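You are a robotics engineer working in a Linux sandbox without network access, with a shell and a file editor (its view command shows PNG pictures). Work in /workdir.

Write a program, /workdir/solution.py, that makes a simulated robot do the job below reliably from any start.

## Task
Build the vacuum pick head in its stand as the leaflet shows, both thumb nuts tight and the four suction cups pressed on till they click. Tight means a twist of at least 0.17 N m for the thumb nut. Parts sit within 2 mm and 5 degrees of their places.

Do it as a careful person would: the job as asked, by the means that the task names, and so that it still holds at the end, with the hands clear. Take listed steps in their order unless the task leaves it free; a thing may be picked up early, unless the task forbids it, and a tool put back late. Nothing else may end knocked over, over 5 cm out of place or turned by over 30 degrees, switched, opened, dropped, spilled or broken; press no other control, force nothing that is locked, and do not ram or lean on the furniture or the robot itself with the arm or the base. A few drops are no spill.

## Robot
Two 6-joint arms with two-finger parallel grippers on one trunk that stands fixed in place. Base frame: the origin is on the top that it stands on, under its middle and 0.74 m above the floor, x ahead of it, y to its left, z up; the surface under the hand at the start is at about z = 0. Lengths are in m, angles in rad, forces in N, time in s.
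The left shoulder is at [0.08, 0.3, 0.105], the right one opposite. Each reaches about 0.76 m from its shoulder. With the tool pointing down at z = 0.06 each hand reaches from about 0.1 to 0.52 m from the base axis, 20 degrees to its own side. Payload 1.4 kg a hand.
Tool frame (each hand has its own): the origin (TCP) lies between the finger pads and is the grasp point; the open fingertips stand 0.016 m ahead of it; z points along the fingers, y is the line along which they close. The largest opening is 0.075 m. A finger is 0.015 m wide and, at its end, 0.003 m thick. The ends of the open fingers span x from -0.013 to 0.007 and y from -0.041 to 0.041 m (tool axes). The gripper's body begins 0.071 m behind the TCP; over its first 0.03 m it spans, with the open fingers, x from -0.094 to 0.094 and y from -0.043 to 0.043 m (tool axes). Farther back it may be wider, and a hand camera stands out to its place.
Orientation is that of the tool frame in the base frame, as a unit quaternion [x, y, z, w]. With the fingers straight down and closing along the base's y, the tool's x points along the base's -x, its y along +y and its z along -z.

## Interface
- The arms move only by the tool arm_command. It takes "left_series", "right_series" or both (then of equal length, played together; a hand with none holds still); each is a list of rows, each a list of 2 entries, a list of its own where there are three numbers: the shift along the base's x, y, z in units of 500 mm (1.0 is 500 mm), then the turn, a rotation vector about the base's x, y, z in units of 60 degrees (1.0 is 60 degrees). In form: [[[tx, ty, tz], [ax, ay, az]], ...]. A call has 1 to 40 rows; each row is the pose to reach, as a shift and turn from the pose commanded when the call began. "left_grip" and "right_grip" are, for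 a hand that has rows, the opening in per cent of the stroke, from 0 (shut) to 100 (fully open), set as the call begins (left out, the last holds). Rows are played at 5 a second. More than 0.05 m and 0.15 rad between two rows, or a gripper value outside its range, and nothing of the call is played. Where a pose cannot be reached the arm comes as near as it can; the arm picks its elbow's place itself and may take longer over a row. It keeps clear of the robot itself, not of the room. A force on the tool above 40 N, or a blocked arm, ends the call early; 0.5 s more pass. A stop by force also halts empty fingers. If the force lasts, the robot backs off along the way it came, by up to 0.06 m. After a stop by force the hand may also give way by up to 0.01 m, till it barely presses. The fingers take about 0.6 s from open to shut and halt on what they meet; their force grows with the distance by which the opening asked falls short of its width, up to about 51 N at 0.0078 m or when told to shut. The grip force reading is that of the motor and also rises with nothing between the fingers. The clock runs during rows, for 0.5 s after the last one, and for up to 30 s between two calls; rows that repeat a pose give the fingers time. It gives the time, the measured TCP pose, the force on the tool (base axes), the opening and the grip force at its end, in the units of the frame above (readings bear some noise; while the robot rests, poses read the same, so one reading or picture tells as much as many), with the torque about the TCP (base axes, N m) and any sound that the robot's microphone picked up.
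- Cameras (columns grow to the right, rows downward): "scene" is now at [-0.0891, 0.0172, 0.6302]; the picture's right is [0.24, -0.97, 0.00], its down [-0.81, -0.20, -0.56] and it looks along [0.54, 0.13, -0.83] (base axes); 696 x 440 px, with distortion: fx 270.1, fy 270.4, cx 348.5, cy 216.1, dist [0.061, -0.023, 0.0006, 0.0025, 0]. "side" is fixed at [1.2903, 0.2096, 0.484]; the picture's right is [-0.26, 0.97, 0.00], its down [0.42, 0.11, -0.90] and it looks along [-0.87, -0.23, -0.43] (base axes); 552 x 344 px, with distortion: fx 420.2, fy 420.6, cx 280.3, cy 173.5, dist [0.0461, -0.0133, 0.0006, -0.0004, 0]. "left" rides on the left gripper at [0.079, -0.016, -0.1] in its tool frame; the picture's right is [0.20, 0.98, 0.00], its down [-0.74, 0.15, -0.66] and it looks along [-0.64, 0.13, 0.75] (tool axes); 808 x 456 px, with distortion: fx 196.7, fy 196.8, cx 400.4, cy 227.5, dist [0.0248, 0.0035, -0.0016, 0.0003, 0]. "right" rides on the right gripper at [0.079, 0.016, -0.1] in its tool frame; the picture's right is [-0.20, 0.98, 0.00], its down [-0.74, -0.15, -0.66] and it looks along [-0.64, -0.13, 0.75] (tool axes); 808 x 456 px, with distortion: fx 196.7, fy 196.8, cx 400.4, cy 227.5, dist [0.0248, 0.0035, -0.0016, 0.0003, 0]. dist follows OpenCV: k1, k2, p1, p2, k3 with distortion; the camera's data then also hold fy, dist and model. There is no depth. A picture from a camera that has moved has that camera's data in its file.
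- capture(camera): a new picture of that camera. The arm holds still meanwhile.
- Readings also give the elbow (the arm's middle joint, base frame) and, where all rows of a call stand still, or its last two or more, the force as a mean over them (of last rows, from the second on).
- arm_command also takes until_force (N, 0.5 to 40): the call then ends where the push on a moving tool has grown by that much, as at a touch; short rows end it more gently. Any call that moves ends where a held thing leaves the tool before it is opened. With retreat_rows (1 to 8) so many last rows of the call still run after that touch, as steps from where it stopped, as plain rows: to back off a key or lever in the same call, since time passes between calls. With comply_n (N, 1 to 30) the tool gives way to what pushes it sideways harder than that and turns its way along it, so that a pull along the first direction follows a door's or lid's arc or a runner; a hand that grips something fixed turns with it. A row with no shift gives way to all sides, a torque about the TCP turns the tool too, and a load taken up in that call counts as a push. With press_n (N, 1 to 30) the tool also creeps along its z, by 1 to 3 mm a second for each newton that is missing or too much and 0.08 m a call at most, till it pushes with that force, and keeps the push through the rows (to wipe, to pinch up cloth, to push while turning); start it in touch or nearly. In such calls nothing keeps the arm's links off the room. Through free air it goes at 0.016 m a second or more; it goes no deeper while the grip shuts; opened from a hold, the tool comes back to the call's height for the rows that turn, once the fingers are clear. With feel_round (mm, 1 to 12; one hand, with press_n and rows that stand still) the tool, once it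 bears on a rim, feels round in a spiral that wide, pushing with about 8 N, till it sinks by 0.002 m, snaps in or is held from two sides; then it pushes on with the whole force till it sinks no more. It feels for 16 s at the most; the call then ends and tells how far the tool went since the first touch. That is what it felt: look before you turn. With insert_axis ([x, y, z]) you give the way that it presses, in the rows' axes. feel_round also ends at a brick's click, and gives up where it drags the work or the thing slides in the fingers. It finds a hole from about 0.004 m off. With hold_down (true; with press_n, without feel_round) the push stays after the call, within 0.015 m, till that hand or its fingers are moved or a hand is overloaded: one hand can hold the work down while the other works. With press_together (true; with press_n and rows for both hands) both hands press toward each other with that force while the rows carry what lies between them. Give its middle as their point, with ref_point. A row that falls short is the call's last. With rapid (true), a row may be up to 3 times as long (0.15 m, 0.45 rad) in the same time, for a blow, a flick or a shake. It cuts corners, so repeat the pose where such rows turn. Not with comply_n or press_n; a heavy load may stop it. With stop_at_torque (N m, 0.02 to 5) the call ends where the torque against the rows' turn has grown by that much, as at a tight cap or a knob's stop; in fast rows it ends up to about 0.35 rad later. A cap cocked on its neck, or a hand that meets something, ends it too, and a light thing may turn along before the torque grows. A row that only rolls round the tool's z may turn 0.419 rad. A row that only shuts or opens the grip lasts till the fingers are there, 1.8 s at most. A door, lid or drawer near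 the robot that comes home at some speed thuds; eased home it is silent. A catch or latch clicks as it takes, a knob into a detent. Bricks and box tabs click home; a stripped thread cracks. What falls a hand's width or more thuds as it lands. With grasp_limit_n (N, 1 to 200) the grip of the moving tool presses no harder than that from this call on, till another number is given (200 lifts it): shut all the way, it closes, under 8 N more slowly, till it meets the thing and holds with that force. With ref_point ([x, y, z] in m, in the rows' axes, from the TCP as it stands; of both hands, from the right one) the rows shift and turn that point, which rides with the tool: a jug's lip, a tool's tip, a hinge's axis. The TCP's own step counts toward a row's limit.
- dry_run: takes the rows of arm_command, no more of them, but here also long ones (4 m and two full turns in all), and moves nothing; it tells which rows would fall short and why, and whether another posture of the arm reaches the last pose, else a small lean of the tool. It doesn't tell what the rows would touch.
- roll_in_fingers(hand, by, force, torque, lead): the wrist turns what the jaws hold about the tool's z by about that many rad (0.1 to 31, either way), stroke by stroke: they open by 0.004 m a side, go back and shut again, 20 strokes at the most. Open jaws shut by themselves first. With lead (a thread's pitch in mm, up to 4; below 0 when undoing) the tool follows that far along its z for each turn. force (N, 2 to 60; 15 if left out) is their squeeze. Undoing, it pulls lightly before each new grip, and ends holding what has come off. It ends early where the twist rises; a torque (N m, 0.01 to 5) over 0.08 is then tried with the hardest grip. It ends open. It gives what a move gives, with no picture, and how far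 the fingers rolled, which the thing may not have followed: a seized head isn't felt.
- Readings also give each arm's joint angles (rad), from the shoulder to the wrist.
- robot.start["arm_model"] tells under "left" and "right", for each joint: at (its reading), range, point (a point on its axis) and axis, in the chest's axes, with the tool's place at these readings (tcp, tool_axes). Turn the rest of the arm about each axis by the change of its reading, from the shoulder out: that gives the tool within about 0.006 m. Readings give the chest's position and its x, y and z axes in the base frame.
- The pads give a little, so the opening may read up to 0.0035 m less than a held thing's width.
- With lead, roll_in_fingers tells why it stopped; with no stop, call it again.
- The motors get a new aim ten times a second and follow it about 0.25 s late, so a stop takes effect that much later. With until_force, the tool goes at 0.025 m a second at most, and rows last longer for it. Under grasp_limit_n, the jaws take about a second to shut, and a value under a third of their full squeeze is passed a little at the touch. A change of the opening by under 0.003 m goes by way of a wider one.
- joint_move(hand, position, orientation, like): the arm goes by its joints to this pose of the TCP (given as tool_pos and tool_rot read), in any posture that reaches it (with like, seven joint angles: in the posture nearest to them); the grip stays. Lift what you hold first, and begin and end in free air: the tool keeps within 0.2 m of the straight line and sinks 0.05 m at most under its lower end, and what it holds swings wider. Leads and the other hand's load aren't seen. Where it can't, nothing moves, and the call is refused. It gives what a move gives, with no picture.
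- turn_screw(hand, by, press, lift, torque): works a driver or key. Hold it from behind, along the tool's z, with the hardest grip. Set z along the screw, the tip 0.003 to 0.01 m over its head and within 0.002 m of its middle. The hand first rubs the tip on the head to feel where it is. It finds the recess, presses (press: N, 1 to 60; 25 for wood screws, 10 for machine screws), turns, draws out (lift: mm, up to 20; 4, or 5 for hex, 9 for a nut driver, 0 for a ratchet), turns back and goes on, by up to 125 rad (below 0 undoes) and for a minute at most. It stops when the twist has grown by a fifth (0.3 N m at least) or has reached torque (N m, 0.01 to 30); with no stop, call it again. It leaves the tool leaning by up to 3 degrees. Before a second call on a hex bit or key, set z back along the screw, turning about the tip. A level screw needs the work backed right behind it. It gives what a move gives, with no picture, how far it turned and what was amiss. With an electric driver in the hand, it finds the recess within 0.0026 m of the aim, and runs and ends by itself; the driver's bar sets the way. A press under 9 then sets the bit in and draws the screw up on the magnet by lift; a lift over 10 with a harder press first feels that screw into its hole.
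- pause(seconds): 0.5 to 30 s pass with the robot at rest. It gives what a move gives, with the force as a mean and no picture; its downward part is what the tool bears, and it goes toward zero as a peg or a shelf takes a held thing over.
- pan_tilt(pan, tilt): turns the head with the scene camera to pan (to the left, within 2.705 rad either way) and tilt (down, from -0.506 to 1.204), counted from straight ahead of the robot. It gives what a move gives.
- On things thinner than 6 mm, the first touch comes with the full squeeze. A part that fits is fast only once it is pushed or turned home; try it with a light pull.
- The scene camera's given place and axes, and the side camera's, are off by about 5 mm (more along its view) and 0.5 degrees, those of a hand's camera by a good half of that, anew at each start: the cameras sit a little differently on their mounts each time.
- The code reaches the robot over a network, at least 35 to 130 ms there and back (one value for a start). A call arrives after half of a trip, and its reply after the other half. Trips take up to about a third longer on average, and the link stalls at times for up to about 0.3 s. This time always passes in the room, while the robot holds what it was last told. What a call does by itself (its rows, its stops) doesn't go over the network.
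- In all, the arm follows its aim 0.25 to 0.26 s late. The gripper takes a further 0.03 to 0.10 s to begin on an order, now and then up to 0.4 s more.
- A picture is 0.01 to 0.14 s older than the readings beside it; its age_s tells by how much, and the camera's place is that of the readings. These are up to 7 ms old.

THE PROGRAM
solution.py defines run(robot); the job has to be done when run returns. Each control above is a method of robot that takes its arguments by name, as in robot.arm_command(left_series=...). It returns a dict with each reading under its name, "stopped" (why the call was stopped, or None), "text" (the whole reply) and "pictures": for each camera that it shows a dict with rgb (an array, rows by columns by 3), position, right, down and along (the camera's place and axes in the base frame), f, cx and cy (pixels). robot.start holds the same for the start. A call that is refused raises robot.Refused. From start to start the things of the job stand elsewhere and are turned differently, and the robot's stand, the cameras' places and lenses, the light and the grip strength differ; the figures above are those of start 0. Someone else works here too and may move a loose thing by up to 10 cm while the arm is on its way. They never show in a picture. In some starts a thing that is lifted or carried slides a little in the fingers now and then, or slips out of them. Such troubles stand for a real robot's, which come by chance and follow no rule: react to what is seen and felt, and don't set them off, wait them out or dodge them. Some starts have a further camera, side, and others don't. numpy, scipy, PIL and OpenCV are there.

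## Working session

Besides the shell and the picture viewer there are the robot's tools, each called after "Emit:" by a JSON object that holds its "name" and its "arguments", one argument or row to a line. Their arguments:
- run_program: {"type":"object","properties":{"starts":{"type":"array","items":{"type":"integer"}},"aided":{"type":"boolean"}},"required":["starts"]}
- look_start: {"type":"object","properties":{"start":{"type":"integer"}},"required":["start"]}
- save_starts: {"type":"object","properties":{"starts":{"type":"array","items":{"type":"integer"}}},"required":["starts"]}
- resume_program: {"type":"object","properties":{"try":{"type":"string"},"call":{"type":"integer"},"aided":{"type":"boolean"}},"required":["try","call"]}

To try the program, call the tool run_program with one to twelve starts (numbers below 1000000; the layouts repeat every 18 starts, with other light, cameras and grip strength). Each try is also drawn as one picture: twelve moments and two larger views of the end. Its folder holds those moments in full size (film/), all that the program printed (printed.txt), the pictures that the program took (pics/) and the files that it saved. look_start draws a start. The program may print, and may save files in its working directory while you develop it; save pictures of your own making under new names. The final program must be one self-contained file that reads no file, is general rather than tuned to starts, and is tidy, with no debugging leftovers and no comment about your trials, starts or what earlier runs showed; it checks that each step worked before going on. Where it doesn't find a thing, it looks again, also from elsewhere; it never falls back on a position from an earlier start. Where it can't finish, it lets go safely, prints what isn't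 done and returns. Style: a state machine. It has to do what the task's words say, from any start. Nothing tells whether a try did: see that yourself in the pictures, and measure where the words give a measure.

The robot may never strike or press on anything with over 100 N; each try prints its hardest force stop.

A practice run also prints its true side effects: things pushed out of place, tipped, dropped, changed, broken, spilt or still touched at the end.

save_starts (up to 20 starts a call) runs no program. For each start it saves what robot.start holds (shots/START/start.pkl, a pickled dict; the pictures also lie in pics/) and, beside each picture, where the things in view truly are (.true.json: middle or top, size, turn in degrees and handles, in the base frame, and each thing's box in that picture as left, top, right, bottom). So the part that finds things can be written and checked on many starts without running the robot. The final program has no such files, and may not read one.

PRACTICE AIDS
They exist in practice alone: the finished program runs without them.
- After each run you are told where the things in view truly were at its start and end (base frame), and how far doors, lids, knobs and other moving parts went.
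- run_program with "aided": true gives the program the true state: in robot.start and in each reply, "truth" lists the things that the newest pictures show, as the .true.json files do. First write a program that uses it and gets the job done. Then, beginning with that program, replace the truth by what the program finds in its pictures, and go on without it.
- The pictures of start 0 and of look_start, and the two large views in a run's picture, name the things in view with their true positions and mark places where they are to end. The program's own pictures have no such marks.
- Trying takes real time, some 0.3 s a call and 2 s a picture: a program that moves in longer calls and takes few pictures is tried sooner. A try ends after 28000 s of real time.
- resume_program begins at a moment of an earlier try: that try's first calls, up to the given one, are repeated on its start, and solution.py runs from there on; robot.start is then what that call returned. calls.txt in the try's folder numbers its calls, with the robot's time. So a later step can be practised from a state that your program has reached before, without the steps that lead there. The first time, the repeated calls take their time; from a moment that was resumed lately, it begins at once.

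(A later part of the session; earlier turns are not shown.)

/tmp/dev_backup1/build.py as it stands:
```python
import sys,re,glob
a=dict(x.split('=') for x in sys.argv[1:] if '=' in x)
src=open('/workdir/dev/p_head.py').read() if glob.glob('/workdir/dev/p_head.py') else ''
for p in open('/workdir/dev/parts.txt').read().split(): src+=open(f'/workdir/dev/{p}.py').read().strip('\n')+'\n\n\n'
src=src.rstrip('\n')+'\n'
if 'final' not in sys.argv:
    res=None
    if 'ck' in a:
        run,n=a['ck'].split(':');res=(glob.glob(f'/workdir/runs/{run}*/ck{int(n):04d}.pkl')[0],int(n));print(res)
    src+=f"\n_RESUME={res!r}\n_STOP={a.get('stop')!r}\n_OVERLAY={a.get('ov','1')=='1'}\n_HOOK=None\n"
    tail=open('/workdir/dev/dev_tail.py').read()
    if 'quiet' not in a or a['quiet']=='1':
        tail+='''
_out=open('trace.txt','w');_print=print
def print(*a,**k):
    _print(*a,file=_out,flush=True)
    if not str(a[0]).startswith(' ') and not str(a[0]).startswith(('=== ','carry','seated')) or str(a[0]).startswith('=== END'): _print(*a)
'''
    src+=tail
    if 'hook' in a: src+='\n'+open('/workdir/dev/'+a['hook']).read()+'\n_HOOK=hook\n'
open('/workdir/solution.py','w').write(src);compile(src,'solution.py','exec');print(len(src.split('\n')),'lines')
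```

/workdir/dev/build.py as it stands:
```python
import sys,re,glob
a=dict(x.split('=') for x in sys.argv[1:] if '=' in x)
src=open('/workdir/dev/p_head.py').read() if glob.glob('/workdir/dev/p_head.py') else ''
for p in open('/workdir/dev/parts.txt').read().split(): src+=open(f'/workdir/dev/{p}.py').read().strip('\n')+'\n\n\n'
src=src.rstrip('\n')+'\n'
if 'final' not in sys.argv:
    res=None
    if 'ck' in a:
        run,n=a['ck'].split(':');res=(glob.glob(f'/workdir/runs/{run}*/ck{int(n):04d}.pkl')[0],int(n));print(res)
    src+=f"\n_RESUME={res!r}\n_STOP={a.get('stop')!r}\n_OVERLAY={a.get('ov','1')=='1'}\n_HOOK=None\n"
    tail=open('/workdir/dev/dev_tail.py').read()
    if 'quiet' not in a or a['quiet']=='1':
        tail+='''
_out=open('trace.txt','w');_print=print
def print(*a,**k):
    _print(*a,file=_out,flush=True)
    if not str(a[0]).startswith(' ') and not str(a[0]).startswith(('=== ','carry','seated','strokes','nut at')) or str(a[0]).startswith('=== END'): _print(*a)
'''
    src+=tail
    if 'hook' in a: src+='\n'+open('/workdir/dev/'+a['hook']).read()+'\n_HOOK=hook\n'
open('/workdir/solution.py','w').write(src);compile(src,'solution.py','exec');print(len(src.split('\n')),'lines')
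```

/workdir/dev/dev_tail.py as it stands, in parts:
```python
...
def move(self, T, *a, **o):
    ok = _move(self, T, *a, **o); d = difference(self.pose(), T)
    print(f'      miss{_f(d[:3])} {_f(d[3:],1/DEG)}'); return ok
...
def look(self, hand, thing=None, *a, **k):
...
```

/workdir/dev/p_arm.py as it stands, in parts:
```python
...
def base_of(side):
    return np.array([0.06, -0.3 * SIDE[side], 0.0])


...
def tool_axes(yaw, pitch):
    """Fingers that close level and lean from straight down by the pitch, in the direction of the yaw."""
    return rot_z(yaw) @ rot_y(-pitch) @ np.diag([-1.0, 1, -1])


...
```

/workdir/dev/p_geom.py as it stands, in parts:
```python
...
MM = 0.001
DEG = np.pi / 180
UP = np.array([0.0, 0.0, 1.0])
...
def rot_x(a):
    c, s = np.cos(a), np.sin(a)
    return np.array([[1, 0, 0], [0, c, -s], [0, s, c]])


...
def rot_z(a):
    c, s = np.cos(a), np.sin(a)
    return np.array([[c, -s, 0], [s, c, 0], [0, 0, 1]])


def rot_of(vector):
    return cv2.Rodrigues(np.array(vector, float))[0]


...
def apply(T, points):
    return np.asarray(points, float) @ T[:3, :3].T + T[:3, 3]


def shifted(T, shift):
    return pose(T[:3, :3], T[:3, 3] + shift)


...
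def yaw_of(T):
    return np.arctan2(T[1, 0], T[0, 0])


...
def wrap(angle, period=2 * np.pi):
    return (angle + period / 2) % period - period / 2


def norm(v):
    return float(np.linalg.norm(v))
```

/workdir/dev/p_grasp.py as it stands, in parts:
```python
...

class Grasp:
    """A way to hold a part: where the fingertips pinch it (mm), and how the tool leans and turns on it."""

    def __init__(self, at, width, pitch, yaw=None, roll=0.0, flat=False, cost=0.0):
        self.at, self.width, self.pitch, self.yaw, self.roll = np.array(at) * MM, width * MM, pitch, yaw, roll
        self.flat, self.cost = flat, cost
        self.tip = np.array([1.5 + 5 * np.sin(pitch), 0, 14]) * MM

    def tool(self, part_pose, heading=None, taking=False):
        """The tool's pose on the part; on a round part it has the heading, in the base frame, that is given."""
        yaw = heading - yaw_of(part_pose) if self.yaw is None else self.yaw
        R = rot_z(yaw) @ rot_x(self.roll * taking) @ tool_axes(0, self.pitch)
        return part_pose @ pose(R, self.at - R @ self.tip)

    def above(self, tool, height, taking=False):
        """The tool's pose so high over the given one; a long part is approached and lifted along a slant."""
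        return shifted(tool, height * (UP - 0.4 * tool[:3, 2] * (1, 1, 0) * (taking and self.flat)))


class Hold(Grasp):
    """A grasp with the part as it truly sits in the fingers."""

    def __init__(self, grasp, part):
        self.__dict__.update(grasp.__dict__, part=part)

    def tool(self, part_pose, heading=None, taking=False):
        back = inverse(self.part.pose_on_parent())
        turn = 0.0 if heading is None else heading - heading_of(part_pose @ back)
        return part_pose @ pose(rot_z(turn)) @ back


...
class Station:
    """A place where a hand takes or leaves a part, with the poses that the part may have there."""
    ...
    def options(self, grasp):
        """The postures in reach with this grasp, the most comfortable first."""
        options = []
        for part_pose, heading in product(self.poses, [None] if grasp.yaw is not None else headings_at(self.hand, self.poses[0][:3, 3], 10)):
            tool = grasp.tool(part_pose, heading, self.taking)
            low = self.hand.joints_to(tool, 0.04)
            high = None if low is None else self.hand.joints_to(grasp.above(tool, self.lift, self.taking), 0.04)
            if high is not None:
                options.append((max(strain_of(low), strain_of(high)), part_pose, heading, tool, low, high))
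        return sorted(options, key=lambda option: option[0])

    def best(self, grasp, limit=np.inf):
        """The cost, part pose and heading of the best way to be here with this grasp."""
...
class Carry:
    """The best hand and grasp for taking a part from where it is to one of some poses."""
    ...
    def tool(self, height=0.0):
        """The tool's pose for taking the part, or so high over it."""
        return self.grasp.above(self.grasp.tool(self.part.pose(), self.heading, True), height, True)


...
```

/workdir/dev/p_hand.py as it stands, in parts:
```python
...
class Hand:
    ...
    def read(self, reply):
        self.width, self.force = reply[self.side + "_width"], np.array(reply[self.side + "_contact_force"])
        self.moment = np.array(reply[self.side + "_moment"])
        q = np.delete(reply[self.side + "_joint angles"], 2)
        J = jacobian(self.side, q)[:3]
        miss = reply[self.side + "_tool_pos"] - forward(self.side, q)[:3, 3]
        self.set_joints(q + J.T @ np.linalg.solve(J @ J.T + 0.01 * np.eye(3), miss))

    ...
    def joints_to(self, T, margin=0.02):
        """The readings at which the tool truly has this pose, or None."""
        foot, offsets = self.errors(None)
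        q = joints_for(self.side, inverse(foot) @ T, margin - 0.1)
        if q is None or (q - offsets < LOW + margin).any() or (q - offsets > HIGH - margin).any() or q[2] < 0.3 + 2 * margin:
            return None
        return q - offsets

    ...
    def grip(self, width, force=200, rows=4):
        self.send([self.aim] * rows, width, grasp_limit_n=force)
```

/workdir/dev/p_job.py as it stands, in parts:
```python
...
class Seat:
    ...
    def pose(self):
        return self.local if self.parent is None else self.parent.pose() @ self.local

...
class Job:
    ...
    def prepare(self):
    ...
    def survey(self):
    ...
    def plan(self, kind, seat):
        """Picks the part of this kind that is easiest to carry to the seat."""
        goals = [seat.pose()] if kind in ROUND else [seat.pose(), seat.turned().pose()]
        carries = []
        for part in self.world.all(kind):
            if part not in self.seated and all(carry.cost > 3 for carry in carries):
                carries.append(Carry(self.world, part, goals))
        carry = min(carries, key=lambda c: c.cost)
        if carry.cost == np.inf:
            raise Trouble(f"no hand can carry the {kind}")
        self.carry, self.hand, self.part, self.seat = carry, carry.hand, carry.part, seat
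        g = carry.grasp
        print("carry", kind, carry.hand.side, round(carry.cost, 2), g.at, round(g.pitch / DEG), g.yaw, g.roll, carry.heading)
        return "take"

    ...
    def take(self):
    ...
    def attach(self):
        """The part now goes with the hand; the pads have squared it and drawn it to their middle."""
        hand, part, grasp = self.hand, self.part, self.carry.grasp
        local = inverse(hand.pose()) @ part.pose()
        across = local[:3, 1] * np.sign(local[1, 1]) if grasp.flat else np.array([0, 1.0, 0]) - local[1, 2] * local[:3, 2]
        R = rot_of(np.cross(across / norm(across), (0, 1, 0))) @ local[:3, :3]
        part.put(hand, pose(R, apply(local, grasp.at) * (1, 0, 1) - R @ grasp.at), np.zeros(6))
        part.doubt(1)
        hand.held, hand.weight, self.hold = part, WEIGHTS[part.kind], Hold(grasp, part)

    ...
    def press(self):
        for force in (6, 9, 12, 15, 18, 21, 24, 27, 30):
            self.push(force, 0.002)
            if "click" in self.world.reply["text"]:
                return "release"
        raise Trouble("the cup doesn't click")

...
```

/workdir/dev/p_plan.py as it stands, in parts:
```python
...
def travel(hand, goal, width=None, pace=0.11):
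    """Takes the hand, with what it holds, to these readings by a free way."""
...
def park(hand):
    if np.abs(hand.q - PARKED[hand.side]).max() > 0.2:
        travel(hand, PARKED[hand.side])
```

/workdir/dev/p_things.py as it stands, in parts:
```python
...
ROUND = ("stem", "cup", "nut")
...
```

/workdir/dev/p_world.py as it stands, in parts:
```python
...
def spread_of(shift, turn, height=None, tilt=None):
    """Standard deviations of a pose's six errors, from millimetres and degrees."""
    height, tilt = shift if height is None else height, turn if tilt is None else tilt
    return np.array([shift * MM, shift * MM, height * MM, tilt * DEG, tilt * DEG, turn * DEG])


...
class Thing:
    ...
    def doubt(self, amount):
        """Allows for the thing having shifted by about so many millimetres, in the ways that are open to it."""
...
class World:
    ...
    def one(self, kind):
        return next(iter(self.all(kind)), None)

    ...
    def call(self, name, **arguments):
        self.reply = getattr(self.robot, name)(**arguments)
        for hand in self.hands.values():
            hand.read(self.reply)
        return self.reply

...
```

```bash
cd /workdir/dev; python3 - <<'E'
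s=open('p_grasp.py').read()
a=s.index('class Grasp:');b=s.index('class Hold(Grasp)')
s=s[:a]+'''class Grasp:
    """A way to hold a part: where the fingertips pinch it (mm), and how the tool leans and turns on it.

    The pads lie flat on the part unless they are rolled, to pinch it across its diagonal, or skewed."""

    def __init__(self, at, width, pitch, yaw=None, roll=0.0, skew=0.0, cost=0.0):
        self.at, self.width, self.pitch, self.yaw = np.array(at) * MM, width * MM, pitch, yaw
        self.lean, self.square, self.cost = rot_z(skew) @ rot_x(roll) @ tool_axes(0, pitch), not (roll or skew), cost
        self.tip = np.array([1.5 + 5 * np.sin(pitch), 0, 14]) * MM

    def tool(self, part_pose, heading=None):
        """The tool's pose on the part; on a round part it has the heading, in the base frame, that is given."""
        R = rot_z(heading - yaw_of(part_pose) if self.yaw is None else self.yaw) @ self.lean
        return part_pose @ pose(R, self.at - R @ self.tip)

    def above(self, tool, height, taking=False):
        """The tool's pose so high over the given one; a long part is approached and lifted along a slant."""
        return shifted(tool, height * (UP - 0.4 * tool[:3, 2] * (1, 1, 0) * (taking and self.yaw is not None)))


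'''+s[b:]
s=s.replace("    def tool(self, part_pose, heading=None, taking=False):","    def tool(self, part_pose, heading=None):")
s=s.replace("grasp.tool(part_pose, heading, self.taking)","grasp.tool(part_pose, heading)").replace("self.grasp.tool(self.part.pose(), self.heading, True)","self.grasp.tool(self.part.pose(), self.heading)")
open('p_grasp.py','w').write(s)
s=open('p_job.py').read()
s=s.replace("""        across = local[:3, 1] * np.sign(local[1, 1]) if grasp.flat else np.array([0, 1.0, 0]) - local[1, 2] * local[:3, 2]
        R = rot_of(np.cross(across / norm(across), (0, 1, 0))) @ local[:3, :3]
""","""        across = np.array([0, 1.0, 0]) - local[1, 2] * local[:3, 2] if part.kind in ROUND else local[:3, 1] * np.sign(local[1, 1])
        R = rot_of(np.cross(across / norm(across), (0, 1, 0)) * grasp.square) @ local[:3, :3]
""").replace("pose(R, apply(local, grasp.at) * (1, 0, 1) - R @ grasp.at), np.zeros(6))","pose(R, apply(local, grasp.at) * (1, 0, 1) - R @ grasp.at), spread_of(1, 3) * (not grasp.square))")
s=s.replace('g.yaw, g.roll, carry.heading','g.yaw, carry.heading').replace('"click" in self','"snap" in self')
open('p_job.py','w').write(s)
E
cat > h_grip.py <<'E'
def scout(job, hand, point):
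    for h in (0.2, 0.17, 0.14):
        for p in (30, 40, 50):
            out = point - base_of(hand.side); a = np.arctan2(out[1], out[0])
            q = hand.joints_to(pose(tool_axes(a, p * DEG), point + h * UP), 0.04)
            if q is not None:
                travel(hand, q); job.world.look(hand, job.world.one('stand'), 8); return
def hook(job, state):
    w = job.world; job.prepare(); job.survey(); bar = w.one('bar').pose()[:2, 3]
    case = min({17: (.738, .375), 0: (.77, .018), 10: (.751, -.025), 1: (.727, -.02), 12: (.696, .339), 11: (.739, .022), 2: (.66,.42)}.items(), key=lambda c: norm(bar - c[1]) + 0)[0]
    pl = w.one('plate').pose()[:2, 3]
    if norm(pl - (.6, .55)) < .025: case = 2
    if norm(pl - (.694, .201)) < .015 and abs(wrap(yaw_of(w.one('bar').pose()) - 144 * DEG, np.pi)) < .2: case = 11
    P = np.r_[20:69:3] * DEG
    def diag(x, r, d, mid, wd): return [Grasp(np.array((sx * x, 0, mid)) + rot_z(yaw) @ rot_x(sr * r * DEG) @ (0, 0, -d), wd, p, yaw, sr * r * DEG) for sx, yaw, p, sr in product((1, -1), (0, np.pi), P, (1, -1))]
    def skew(x, k, z, wd): return [Grasp((sx * x, 0, z), wd / np.cos(k * DEG) + 8 * np.tan(k * DEG), p, yaw, 0, sk * k * DEG) for sx, yaw, p, sk in product((1, -1), (0, np.pi), P, (1, -1))]
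    kind, G = {17: ('bar', diag(0, 40, 9, 11, 41.7)), 12: ('bar', diag(0, 31.4, 7, 11, 42.2)), 11: ('bar', diag(0, 40, 9, 11, 41.7)), 0: ('bar', skew(60, 0, 10, 36)),
               10: ('plate', skew(85, 35, 1, 30)), 1: ('plate', skew(85, 25, 1, 30)), 2: ('plate', diag(0, 15, 4, 4, 31))}[case]
    hand = w.hands['left']; part = w.one(kind); park(w.hands['right']); scout(job, hand, w.one('stand').pose()[:3, 3])
    S = Station(hand, part, [part.pose()], True); c, g = min(((S.best(g)[0], g) for g in G), key=lambda a: a[0]); print('case', case, kind, c, g.at, g.pitch / DEG)
    if c == np.inf: return None
    carry = Carry.__new__(Carry); carry.part, carry.hand, carry.grasp, carry.heading = part, hand, g, None
    job.carry, job.hand, job.part = carry, hand, part
    def pinch(width, force): hand.grip(0, force, 6); print('width', width, hand.width)
    job.pinch = pinch
    job.take()
    for k in range(3):
        w.call('pause', seconds=8); part.doubt(2); w.look(hand)
        print('rel', (w.belief.x[part.slot] * 1000).round(1), hand.width)
        if k == 0: hand.move(shifted(hand.pose(), (-.03, .01, .01)))
    return None
E
python3 build.py hook=h_grip.py
```

```text
1917 lines
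```

Emit:
{"name": "run_program", "arguments": {
  "starts": [17,12,11,0,10,1,2],
  "aided": true
}}

```text
start 17: the program ran to its end; ended at 80 s after 38 calls; force stops 0; side effects: head bar is still touched; picture: runs/020_start17/film.png
truly, at the start (base frame, m): vacuum bar middle [0.738, 0.375, 0.045], turned -111.0 degrees; keeper plate middle [0.429, 0.504, 0.018], turned -111.0 degrees; cup stem middle [0.365, 0.064, 0.036], turned -116.0 degrees; cup stem middle [0.344, 0.019, 0.036], turned -116.0 degrees; cup stem middle [0.322, -0.026, 0.036], turned -116.0 degrees; cup stem middle [0.3, -0.07, 0.036], turned -116.0 degrees; suction cup middle [0.283, 0.091, 0.021], turned -132.0 degrees; suction cup middle [0.249, 0.054, 0.021], turned -132.0 degrees; suction cup middle [0.216, 0.017, 0.021], turned -132.0 degrees; suction cup middle [0.183, -0.02, 0.021], turned -132.0 degrees; thumb nut middle [0.2, 0.107, 0.008], turned -85.0 degrees; thumb nut middle [0.172, 0.197, 0.008], turned -36.0 degrees; plate rest middle [0.429, 0.504, 0.007], turned -111.0 degrees; stem block middle [0.333, -0.003, 0.01], turned -116.0 degrees; peg board middle [0.233, 0.035, 0.008], turned -132.0 degrees; leaflet middle [0.578, -0.074, 0.133], turned -119.0 degrees
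truly, at the end (base frame, m): vacuum bar middle [0.725, 0.363, 0.058], turned -111.0 degrees; keeper plate middle [0.429, 0.504, 0.018], turned -111.0 degrees; cup stem middle [0.365, 0.064, 0.036], turned -116.0 degrees; cup stem middle [0.344, 0.019, 0.036], turned -116.0 degrees; cup stem middle [0.322, -0.026, 0.036], turned -116.0 degrees; cup stem middle [0.3, -0.07, 0.036], turned -116.0 degrees; suction cup middle [0.283, 0.091, 0.021], turned -132.0 degrees; suction cup middle [0.249, 0.054, 0.021], turned -132.0 degrees; suction cup middle [0.216, 0.017, 0.021], turned -132.0 degrees; suction cup middle [0.183, -0.02, 0.021], turned -132.0 degrees; thumb nut middle [0.2, 0.107, 0.008], turned -85.0 degrees; thumb nut middle [0.172, 0.197, 0.008], turned -36.0 degrees; bar rest middle [0.739, 0.374, 0.017], turned -111.0 degrees; plate rest middle [0.429, 0.504, 0.007], turned -111.0 degrees; stem block middle [0.333, -0.003, 0.01], turned -116.0 degrees; peg board middle [0.233, 0.035, 0.008], turned -132.0 degrees
case 17 bar 1.3026885333767941 [ 0.    -0.006  0.004] 47.0
width 0.0417 0.0418
Traceback (most recent call last):
  File "solution.py", line 1870, in run
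    if _HOOK: state = _HOOK(job, state)
                      ~~~~~^^^^^^^^^^^^
  File "solution.py", line 1909, in hook
    job.take()
    ~~~~~~~~^^
  File "solution.py", line 1601, in take
    hand.move(grasp.above(hand.pose(), lift, True))
    ~~~~~~~~~^^^^^^^^^^^^^^^^^^^^^^^^^^^^^^^^^^^^^^
  File "solution.py", line 1832, in move
    ok = _move(self, T, *a, **o); d = difference(self.pose(), T)
  File "solution.py", line 1142, in move
    return self.follow(self.line(T, speed), **options)
           ~~~~~~~~~~~^^^^^^^^^^^^^^^^^^^^^^^^^^^^^^^^
  File "solution.py", line 1121, in follow
    if not self.send(aims + aims[-1:] * hold, **options):
           ~~~~~~~~~^^^^^^^^^^^^^^^^^^^^^^^^^^^^^^^^^^^^
  File "solution.py", line 1826, in send
    q0 = self.q.copy(); ok = _send(self, aims, width, **o); r = self.world.robot
                             ~~~~~^^^^^^^^^^^^^^^^^^^^^^^^
  File "solution.py", line 1104, in send
    raise Trouble(reply["stopped"] or "the arm can't get there")
<run_path>.Trouble: stopped in row 9 (left hand): the arm was blocked; the commanded pose is now the measured one

start 12: the program ran to its end; ended at 95 s after 32 calls; force stops 0; side effects: head bar is still touched; picture: runs/020_start12/film.png
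truly, at the start (base frame, m): vacuum bar middle [0.696, 0.339, 0.045], turned -122.0 degrees; keeper plate middle [0.448, 0.527, 0.018], turned -133.0 degrees; cup stem middle [0.406, 0.049, 0.036], turned -136.0 degrees; cup stem middle [0.37, 0.014, 0.036], turned -136.0 degrees; cup stem middle [0.334, -0.021, 0.036], turned -136.0 degrees; cup stem middle [0.298, -0.055, 0.036], turned -136.0 degrees; suction cup middle [0.279, 0.097, 0.021], turned -132.0 degrees; suction cup middle [0.246, 0.06, 0.021], turned -132.0 degrees; suction cup middle [0.212, 0.023, 0.021], turned -132.0 degrees; suction cup middle [0.178, -0.014, 0.021], turned -132.0 degrees; thumb nut middle [0.248, 0.168, 0.008], turned -31.0 degrees; thumb nut middle [0.162, 0.152, 0.008], turned -74.0 degrees; plate rest middle [0.448, 0.527, 0.007], turned -133.0 degrees; stem block middle [0.352, -0.003, 0.01], turned -136.0 degrees; bar rest middle [0.696, 0.339, 0.017], turned -122.0 degrees; peg board middle [0.229, 0.042, 0.008], turned -132.0 degrees
truly, at the end (base frame, m): vacuum bar middle [0.658, 0.343, 0.093], turned -122.0 degrees; keeper plate middle [0.448, 0.527, 0.018], turned -133.0 degrees; cup stem middle [0.406, 0.049, 0.036], turned -136.0 degrees; cup stem middle [0.37, 0.014, 0.036], turned -136.0 degrees; cup stem middle [0.334, -0.021, 0.036], turned -136.0 degrees; cup stem middle [0.298, -0.055, 0.036], turned -136.0 degrees; suction cup middle [0.279, 0.097, 0.021], turned -132.0 degrees; suction cup middle [0.246, 0.06, 0.021], turned -132.0 degrees; suction cup middle [0.212, 0.023, 0.021], turned -132.0 degrees; suction cup middle [0.178, -0.014, 0.021], turned -132.0 degrees; thumb nut middle [0.248, 0.168, 0.008], turned -31.0 degrees; thumb nut middle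 [0.162, 0.152, 0.008], turned -74.0 degrees; bar rest middle [0.696, 0.339, 0.017], turned -122.0 degrees; plate rest middle [0.448, 0.527, 0.007], turned -133.0 degrees; stem block middle [0.352, -0.003, 0.01], turned -136.0 degrees; peg board middle [0.229, 0.042, 0.008], turned -132.0 degrees
case 12 bar 1.1226252941141384 [ 0.    -0.004  0.005] 50.0
width 0.0422 0.0412
rel [  -0.6   -0.7    2.3 -166.4    4.7    2.3] 0.0412
rel [  -0.5   -0.7    2.2 -166.7    5.5    1.5] 0.0412
rel [  -0.5   -0.7    2.2 -167.1    5.5    1.3] 0.0411
=== END None #32 t95 real183
Traceback (most recent call last):
  File "solution.py", line 1874, in run
    print(f'=== END {state} #{r.n} t{r.t:.0f} real{_time.time()-t0:.0f}'); _ck.save((job, state), f'ck{r.n:04d}.pkl')
                                                                           ~~~~~~~~^^^^^^^^^^^^^^^^^^^^^^^^^^^^^^^^^^
  File "/workdir/dev/ckpt.py", line 17, in save
    with open(f,'wb') as h: P(h).dump(o)
                            ~~~~~~~~~^^^
AttributeError: Can't get local object 'hook.<locals>.pinch'

start 11: the program ran to its end; ended at 110 s after 48 calls; force stops 0; side effects: head bar is still touched; picture: runs/020_start11/film.png
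truly, at the start (base frame, m): vacuum bar middle [0.739, 0.022, 0.045], turned 144.0 degrees; keeper plate middle [0.694, 0.201, 0.018], turned 148.0 degrees; cup stem middle [0.209, -0.094, 0.036], turned 174.0 degrees; cup stem middle [0.16, -0.089, 0.036], turned 174.0 degrees; cup stem middle [0.11, -0.084, 0.036], turned 174.0 degrees; cup stem middle [0.06, -0.079, 0.036], turned 174.0 degrees; suction cup middle [0.333, -0.004, 0.021], turned 156.0 degrees; suction cup middle [0.288, 0.017, 0.021], turned 156.0 degrees; suction cup middle [0.242, 0.037, 0.021], turned 156.0 degrees; suction cup middle [0.197, 0.058, 0.021], turned 156.0 degrees; thumb nut middle [0.223, 0.239, 0.008], turned -129.0 degrees; thumb nut middle [0.11, 0.071, 0.008], turned -122.0 degrees; leaflet middle [0.528, -0.225, 0.133], turned -177.0 degrees; peg board middle [0.265, 0.027, 0.008], turned 156.0 degrees; plate rest middle [0.694, 0.201, 0.007], turned 148.0 degrees; stem block middle [0.135, -0.086, 0.01], turned 174.0 degrees
truly, at the end (base frame, m): vacuum bar middle [0.714, 0.033, 0.093], turned 143.0 degrees; keeper plate middle [0.694, 0.201, 0.018], turned 148.0 degrees; cup stem middle [0.209, -0.094, 0.036], turned 174.0 degrees; cup stem middle [0.16, -0.089, 0.036], turned 174.0 degrees; cup stem middle [0.11, -0.084, 0.036], turned 174.0 degrees; cup stem middle [0.06, -0.079, 0.036], turned 174.0 degrees; suction cup middle [0.333, -0.004, 0.021], turned 156.0 degrees; suction cup middle [0.288, 0.017, 0.021], turned 156.0 degrees; suction cup middle [0.242, 0.037, 0.021], turned 156.0 degrees; suction cup middle [0.197, 0.058, 0.021], turned 156.0 degrees; thumb nut middle [0.223, 0.239, 0.008], turned -129.0 degrees; thumb nut middle [0.11, 0.071, 0.008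], turned -122.0 degrees; bar rest middle [0.739, 0.022, 0.017], turned 144.0 degrees; plate rest middle [0.694, 0.201, 0.007], turned 148.0 degrees; stem block middle [0.135, -0.086, 0.01], turned 174.0 degrees; leaflet middle [0.528, -0.225, 0.133], turned -177.0 degrees
case 11 bar 3.7572309484434987 [-0.    -0.006  0.004] 62.0
width 0.0417 0.0415
rel [  -2.4   -3.2   -0.6 -197.9   -4.    31.7] 0.0415
rel [  -2.3   -3.1   -0.7 -195.5   -4.3   32.6] 0.0415
rel [  -2.3   -3.1   -0.7 -196.1   -4.5   33. ] 0.0415
=== END None #48 t110 real190
Traceback (most recent call last):
  File "solution.py", line 1874, in run
    print(f'=== END {state} #{r.n} t{r.t:.0f} real{_time.time()-t0:.0f}'); _ck.save((job, state), f'ck{r.n:04d}.pkl')
                                                                           ~~~~~~~~^^^^^^^^^^^^^^^^^^^^^^^^^^^^^^^^^^
  File "/workdir/dev/ckpt.py", line 17, in save
    with open(f,'wb') as h: P(h).dump(o)
                            ~~~~~~~~~^^^
AttributeError: Can't get local object 'hook.<locals>.pinch'

start 0: the program ran to its end; ended at 100 s after 36 calls; force stops 0; side effects: head bar is still touched; picture: runs/020_start0/film.png
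truly, at the start (base frame, m): vacuum bar middle [0.77, 0.018, 0.045], turned -180.0 degrees; keeper plate middle [0.71, 0.205, 0.018], turned -144.0 degrees; cup stem middle [0.291, -0.096, 0.036], turned -160.0 degrees; cup stem middle [0.244, -0.113, 0.036], turned -160.0 degrees; cup stem middle [0.197, -0.13, 0.036], turned -160.0 degrees; cup stem middle [0.15, -0.147, 0.036], turned -160.0 degrees; suction cup middle [0.274, 0.011, 0.021], turned -167.0 degrees; suction cup middle [0.226, -0.001, 0.021], turned -167.0 degrees; suction cup middle [0.177, -0.012, 0.021], turned -167.0 degrees; suction cup middle [0.128, -0.023, 0.021], turned -167.0 degrees; thumb nut middle [0.312, 0.145, 0.008], turned -114.0 degrees; thumb nut middle [0.208, 0.099, 0.008], turned -52.0 degrees; stem block middle [0.221, -0.121, 0.01], turned -160.0 degrees; leaflet middle [0.595, -0.322, 0.133], turned 180.0 degrees; peg board middle [0.201, -0.006, 0.008], turned -167.0 degrees; plate rest middle [0.71, 0.205, 0.007], turned -144.0 degrees
truly, at the end (base frame, m): vacuum bar middle [0.722, 0.027, 0.078], turned -180.0 degrees; keeper plate middle [0.71, 0.205, 0.018], turned -144.0 degrees; cup stem middle [0.291, -0.096, 0.036], turned -160.0 degrees; cup stem middle [0.244, -0.113, 0.036], turned -160.0 degrees; cup stem middle [0.197, -0.13, 0.036], turned -160.0 degrees; cup stem middle [0.15, -0.147, 0.036], turned -160.0 degrees; suction cup middle [0.274, 0.011, 0.021], turned -167.0 degrees; suction cup middle [0.226, -0.001, 0.021], turned -167.0 degrees; suction cup middle [0.177, -0.012, 0.021], turned -167.0 degrees; suction cup middle [0.128, -0.023, 0.021], turned -167.0 degrees; thumb nut middle [0.312, 0.145, 0.008], turned -114.0 degrees; thumb nut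 middle [0.208, 0.099, 0.008], turned -52.0 degrees; bar rest middle [0.771, 0.018, 0.017], turned -180.0 degrees; plate rest middle [0.71, 0.205, 0.007], turned -144.0 degrees; stem block middle [0.221, -0.121, 0.01], turned -160.0 degrees; leaflet middle [0.595, -0.322, 0.133], turned 180.0 degrees
case 0 bar 3.3981429792511126 [-0.06  0.    0.01] 65.0
width 0.036000000000000004 0.0358
rel [-0.3 -0.1 -0.6 -4.7  6.8 -6.2] 0.0358
rel [-0.3 -0.1 -0.7 -4.9  6.9 -5.7] 0.0358
rel [-0.4 -0.  -0.8 -4.7  7.6 -5.7] 0.0358
=== END None #36 t100 real173
Traceback (most recent call last):
  File "solution.py", line 1874, in run
    print(f'=== END {state} #{r.n} t{r.t:.0f} real{_time.time()-t0:.0f}'); _ck.save((job, state), f'ck{r.n:04d}.pkl')
                                                                           ~~~~~~~~^^^^^^^^^^^^^^^^^^^^^^^^^^^^^^^^^^
  File "/workdir/dev/ckpt.py", line 17, in save
    with open(f,'wb') as h: P(h).dump(o)
                            ~~~~~~~~~^^^
AttributeError: Can't get local object 'hook.<locals>.pinch'

start 10: the program ran to its end; ended at 45 s after 12 calls; force stops 0; side effects: none; picture: runs/020_start10/film.png
truly, at the start (base frame, m): vacuum bar middle [0.751, -0.025, 0.045], turned -169.0 degrees; keeper plate middle [0.744, 0.188, 0.018], turned -141.0 degrees; cup stem middle [0.255, -0.124, 0.036], turned 153.0 degrees; cup stem middle [0.211, -0.101, 0.036], turned 153.0 degrees; cup stem middle [0.166, -0.079, 0.036], turned 153.0 degrees; cup stem middle [0.121, -0.056, 0.036], turned 153.0 degrees; suction cup middle [0.303, 0.042, 0.021], turned -173.0 degrees; suction cup middle [0.253, 0.036, 0.021], turned -173.0 degrees; suction cup middle [0.203, 0.03, 0.021], turned -173.0 degrees;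 suction cup middle [0.154, 0.024, 0.021], turned -173.0 degrees; thumb nut middle [0.37, 0.207, 0.008], turned -115.0 degrees; thumb nut middle [0.255, 0.097, 0.008], turned -127.0 degrees; leaflet middle [0.604, -0.319, 0.133], turned -175.0 degrees; stem block middle [0.188, -0.09, 0.01], turned 153.0 degrees; peg board middle [0.228, 0.033, 0.008], turned -173.0 degrees; plate rest middle [0.744, 0.188, 0.007], turned -141.0 degrees
truly, at the end (base frame, m): vacuum bar middle [0.751, -0.025, 0.045], turned -169.0 degrees; keeper plate middle [0.744, 0.188, 0.018], turned -141.0 degrees; cup stem middle [0.255, -0.124, 0.036], turned 153.0 degrees; cup stem middle [0.211, -0.101, 0.036], turned 153.0 degrees; cup stem middle [0.166, -0.079, 0.036], turned 153.0 degrees; cup stem middle [0.121, -0.056, 0.036], turned 153.0 degrees; suction cup middle [0.303, 0.042, 0.021], turned -173.0 degrees; suction cup middle [0.253, 0.036, 0.021], turned -173.0 degrees; suction cup middle [0.203, 0.03, 0.021], turned -173.0 degrees; suction cup middle [0.154, 0.024, 0.021], turned -173.0 degrees; thumb nut middle [0.37, 0.207, 0.008], turned -115.0 degrees; thumb nut middle [0.255, 0.097, 0.008], turned -127.0 degrees; stem block middle [0.188, -0.09, 0.01], turned 153.0 degrees; bar rest middle [0.751, -0.025, 0.017], turned -169.0 degrees; plate rest middle [0.744, 0.188, 0.007], turned -141.0 degrees; peg board middle [0.228, 0.033, 0.008], turned -173.0 degrees
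case 10 plate inf [0.085 0.    0.001] 20.0
=== END None #12 t45 real100

start 1: the program ran to its end; ended at 46 s after 12 calls; force stops 0; side effects: none; picture: runs/020_start1/film.png
truly, at the start (base frame, m): vacuum bar middle [0.727, -0.02, 0.045], turned -165.0 degrees; keeper plate middle [0.807, 0.17, 0.018], turned -160.0 degrees; cup stem middle [0.254, -0.093, 0.036], turned -150.0 degrees; cup stem middle [0.211, -0.118, 0.036], turned -150.0 degrees; cup stem middle [0.167, -0.143, 0.036], turned -150.0 degrees; cup stem middle [0.124, -0.168, 0.036], turned -150.0 degrees; suction cup middle [0.335, 0.034, 0.021], turned -173.0 degrees; suction cup middle [0.285, 0.027, 0.021], turned -173.0 degrees; suction cup middle [0.236, 0.021, 0.021], turned -173.0 degrees; suction cup middle [0.186, 0.014, 0.021], turned -173.0 degrees; thumb nut middle [0.291, 0.145, 0.008], turned -79.0 degrees; thumb nut middle [0.244, 0.209, 0.008], turned -55.0 degrees; leaflet middle [0.621, -0.266, 0.133], turned 174.0 degrees; peg board middle [0.26, 0.024, 0.008], turned -173.0 degrees; stem block middle [0.189, -0.13, 0.01], turned -150.0 degrees; plate rest middle [0.807, 0.17, 0.007], turned -160.0 degrees
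truly, at the end (base frame, m): vacuum bar middle [0.727, -0.02, 0.045], turned -165.0 degrees; keeper plate middle [0.807, 0.17, 0.018], turned -160.0 degrees; cup stem middle [0.254, -0.093, 0.036], turned -150.0 degrees; cup stem middle [0.211, -0.118, 0.036], turned -150.0 degrees; cup stem middle [0.167, -0.143, 0.036], turned -150.0 degrees; cup stem middle [0.124, -0.168, 0.036], turned -150.0 degrees; suction cup middle [0.335, 0.034, 0.021], turned -173.0 degrees; suction cup middle [0.285, 0.027, 0.021], turned -173.0 degrees; suction cup middle [0.236, 0.021, 0.021], turned -173.0 degrees; suction cup middle [0.186, 0.014, 0.021], turned -173.0 degrees; thumb nut middle [0.291, 0.145, 0.008], turned -79.0 degrees; thumb nut middle [0.244, 0.209, 0.008], turned -55.0 degrees; stem block middle [0.189, -0.13, 0.01], turned -150.0 degrees; bar rest middle [0.727, -0.02, 0.017], turned -165.0 degrees; peg board middle [0.26, 0.024, 0.008], turned -173.0 degrees; leaflet middle [0.621, -0.266, 0.133], turned 174.0 degrees
case 10 plate inf [0.085 0.    0.001] 20.0
=== END None #12 t45 real101

start 2: the program ran to its end; ended at 97 s after 35 calls; force stops 0; side effects: head plate is still touched; picture: runs/020_start2/film.png
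truly, at the start (base frame, m): vacuum bar middle [0.7, 0.446, 0.045], turned -152.0 degrees; keeper plate middle [0.6, 0.55, 0.018], turned -97.0 degrees; cup stem middle [0.368, 0.058, 0.036], turned -120.0 degrees; cup stem middle [0.343, 0.014, 0.036], turned -120.0 degrees; cup stem middle [0.318, -0.029, 0.036], turned -120.0 degrees; cup stem middle [0.293, -0.072, 0.036], turned -120.0 degrees; suction cup middle [0.31, 0.102, 0.021], turned -137.0 degrees; suction cup middle [0.274, 0.067, 0.021], turned -137.0 degrees; suction cup middle [0.237, 0.033, 0.021], turned -137.0 degrees; suction cup middle [0.201, -0.001, 0.021], turned -137.0 degrees; thumb nut middle [0.122, 0.228, 0.008], turned -36.0 degrees; thumb nut middle [0.137, -0.027, 0.008], turned -67.0 degrees; peg board middle [0.255, 0.05, 0.008], turned -137.0 degrees; stem block middle [0.331, -0.007, 0.01], turned -120.0 degrees; plate rest middle [0.6, 0.55, 0.007], turned -97.0 degrees; bar rest middle [0.7, 0.446, 0.017], turned -152.0 degrees
truly, at the end (base frame, m): vacuum bar middle [0.7, 0.446, 0.045], turned -152.0 degrees; keeper plate middle [0.566, 0.553, 0.057], turned -97.0 degrees; cup stem middle [0.368, 0.058, 0.036], turned -120.0 degrees; cup stem middle [0.343, 0.014, 0.036], turned -120.0 degrees; cup stem middle [0.318, -0.029, 0.036], turned -120.0 degrees; cup stem middle [0.293, -0.072, 0.036], turned -120.0 degrees; suction cup middle [0.31, 0.102, 0.021], turned -137.0 degrees; suction cup middle [0.274, 0.067, 0.021], turned -137.0 degrees; suction cup middle [0.237, 0.033, 0.021], turned -137.0 degrees; suction cup middle [0.201, -0.001, 0.021], turned -137.0 degrees; thumb nut middle [0.122, 0.228, 0.008], turned -36.0 degrees; thumb nut middle [0.137, -0.027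, 0.008], turned -67.0 degrees; plate rest middle [0.6, 0.55, 0.007], turned -97.0 degrees; bar rest middle [0.7, 0.446, 0.017], turned -152.0 degrees; stem block middle [0.331, -0.007, 0.01], turned -120.0 degrees; peg board middle [0.255, 0.05, 0.008], turned -137.0 degrees
case 2 plate 2.6716594109261953 [ 0.    -0.001  0.   ] 32.0
width 0.031 0.03
rel [-0.1  0.2  0.  15.3 -0.2 -1.7] 0.03
rel [-0.1  0.2 -0.  13.  -0.1 -1.7] 0.03
rel [-0.1  0.2 -0.  12.6 -0.1 -1.7] 0.03
=== END None #35 t97 real164
Traceback (most recent call last):
  File "solution.py", line 1874, in run
    print(f'=== END {state} #{r.n} t{r.t:.0f} real{_time.time()-t0:.0f}'); _ck.save((job, state), f'ck{r.n:04d}.pkl')
                                                                           ~~~~~~~~^^^^^^^^^^^^^^^^^^^^^^^^^^^^^^^^^^
  File "/workdir/dev/ckpt.py", line 17, in save
    with open(f,'wb') as h: P(h).dump(o)
                            ~~~~~~~~~^^^
AttributeError: Can't get local object 'hook.<locals>.pinch'
```

```bash
cd /workdir/runs; tail -22 020_start17/trace.txt | grep -v "^  File\|^    " | cut -c1-220 | head -12; grep -n "#3[0-9]\|#2[5-9]" 020_start17/trace.txt | cut -c1-200; echo; grep -A1 "LOOK\|w41" 020_start12/trace.txt | tail -22 | cut -c1-200
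```

```text
<run_path>.Trouble: stopped in row 9 (left hand): the arm was blocked; the commanded pose is now the measured one

  left foot [-0.6 0.2 5.0 -8.8 0.7 0.2] off [-10.0 7.7 8.0 6.1 21.5 -55.6] lag [-1 -2 -3 -11 -8 5 1 -1 1 5 6 -1]
  right foot [0.0 0.0 0.0 0.0 0.0 0.0] off [0.0 0.0 0.0 0.0 0.0 0.0] lag [0 2 -0 4 -3 2 0 -1 -0 -2 -1 -1]
41:  #25 t63 l n2 p[728.1 385.5 47.3] dq[0 0 0 -1 -1 -0] lag[-2 16 -9 -33 -26 12] F[-3 -1 2] w54.2
43:  #26 t64 l n2 p[728.1 385.5 47.2] dq[0 0 -0 -0 -0 0] lag[-2 16 -8 -33 -27 12] F[-4 -1 1] w54.2
45:  #27 t65 l n2 p[728.1 385.5 47.2] dq[0 0 0 0 0 0] lag[-2 16 -8 -34 -28 12] F[-3 -0 2] w54.2
47:  #28 LOOK l True sup0.53 z4.5 jump[-1.0 1.7 0.1][0.0 0.2 0.1] ba0.2 ba0.7 cpu1.3
49:  #29 t68 l n2 p[727.4 386.7 47.0] dq[0 1 0 -2 -4 1] lag[-1 15 -8 -37 -33 12] F[-7 0 1] w54.2
51:  #30 t68 l n2 p[727.5 386.6 47.1] dq[-0 -0 -0 -0 -1 1] lag[-1 15 -8 -38 -33 11] F[-8 0 -0] w54.2
53:  #31 t70 l n2 p[727.6 386.6 47.1] dq[0 0 -1 1 0 -0] lag[-1 15 -7 -39 -34 11] F[-9 -1 1] w54.2
55:  #32 t71 l n2 p[727.7 386.4 47.1] dq[-0 0 -0 -0 -2 0] lag[-1 15 -7 -39 -33 11] F[-8 -0 1] w54.2
57:  #33 LOOK l True sup0.58 z3.0 jump[-0.7 1.8 0.1][-0.1 -0.1 0.2] ba0.4 ba0.7 cpu1.0
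59:  #34 t73 l n2 p[728.3 386.2 47.1] dq[0 2 -5 -1 -12 -13] lag[-0 15 -7 -40 -32 -1] F[-7 -1 2] w54.2
61:  #35 t74 l n2 p[728.6 385.5 47.0] dq[-0 0 0 0 -3 11] lag[0 15 -7 -37 -28 14] F[-11 -0 -1] w54.2
63:  #36 t76 l n6 p[735.4 384.5 56.8] dq[0 -2 -5 -33 -6 2] lag[-0 17 -2 -4 -22 12] F[-8 -0 -0] w41.8 {'grasp_limit_n': 200}
65:  #37 LOOK l False sup0.28 z3.5 jump[-0.3 0.5 0.2][-0.0 0.0 0.0] ba0.4 ba0.2 cpu0.7
67:  #38 arm_command !! stopped in row 9 (left hand): the arm was blocked; the commanded pose is now the measured one ['stopped in row 9 (left hand): the arm was blocked; the commanded pose is now the

      sees bar s0.77 at[709.7 345.8 34.0] up[0.0 0.0] yaw58.3 x[-0.1 -0.0 0.0 0.0 0.0 -1.0] true[696 339 45] yaw-122.0 tilt0 err[13.7 6.8 0.0]
--
  #21 LOOK l True sup0.72 z2.1 jump[0.5 -0.1 -0.7][-0.1 0.2 -0.0] ba0.4 ba0.7 cpu1.4
      sees bar s0.73 at[709.8 345.6 34.0] up[0.0 0.0] yaw58.3 x[-0.1 -0.0 0.0 0.0 0.0 -1.1] true[696 339 45] yaw-122.0 tilt0 err[13.8 6.6 0.0]
  #22 t60 l n6 p[702.5 341.5 55.2] dq[-2 -17 6 8 -4 1] lag[-1 -8 1 -29 -3 9] F[-4 -2 -2] w41.2 {'grasp_limit_n': 200}
width 0.0422 0.0412
  #23 LOOK l False sup0.61 z4.1 jump[1.0 0.0 0.7][-0.0 -0.1 -0.0] ba0.4 ba0.4 cpu0.6
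      sees bar s0.41 at[709.8 345.6 34.0] up[0.0 0.0] yaw58.3 x[-0.1 -0.0 0.0 0.0 0.0 -1.1] true[697 338 48] yaw-122.0 tilt10 err[12.8 7.6 -3.0]
  #24 t63 l n8 p[692.1 334.6 89.7] dq[19 -73 -7 94 18 12] lag[4 -73 -52 -57 27 24] F[-1 2 -9] w41.2
      miss[-0.3 0.5 -6.2] [0.2 0.4 0.1]
  #25 LOOK l True sup0.80 z4.6 jump[0.3 1.3 -1.5][0.2 0.3 0.1] ba0.8 ba0.8 cpu1.5
      held bar s0.76 at[700.9 338.0 70.1] up[-7.3 4.8] yaw58.6 x[-0.6 -0.6 2.3 -165.9 4.8 2.7] true[686 333 80] yaw-122.0 tilt9 err[13.5 5.9 0.9]
  #27 LOOK l True sup0.81 z0.9 jump[1.2 -0.0 0.4][-0.0 -0.1 0.0] ba0.9 ba0.8 cpu1.4
      held bar s0.77 at[702.0 337.2 73.7] up[-7.7 4.7] yaw58.6 x[-0.6 -0.7 2.3 -166.4 4.7 2.3] true[687 332 84] yaw-122.0 tilt9 err[13.5 6.1 0.6]
--
  #28 t77 l n7 p[665.0 344.8 101.2] dq[-24 -141 210 -71 -19 -12] lag[-5 -73 -2 -106 5 -3] F[13 -1 -4] w41.2
      miss[1.6 -0.3 -0.5] [-0.4 -0.2 0.1]
  #30 LOOK l True sup0.83 z1.3 jump[0.3 -0.2 0.5][0.0 0.1 -0.1] ba0.9 ba0.8 cpu1.3
      held bar s0.77 at[673.5 347.4 83.5] up[-7.7 5.1] yaw58.5 x[-0.5 -0.7 2.2 -166.7 5.5 1.5] true[659 342 92] yaw-122.0 tilt9 err[13.0 6.3 2.3]
--
  #32 LOOK l True sup0.83 z0.5 jump[1.1 0.2 0.5][-0.0 -0.1 -0.1] ba0.9 ba0.8 cpu1.5
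      held bar s0.77 at[672.9 348.1 83.8] up[-7.7 5.1] yaw58.5 x[-0.5 -0.7 2.2 -167.1 5.5 1.3] true[658 343 93] yaw-122.0 tilt9 err[13.4 6.1 1.7]
```

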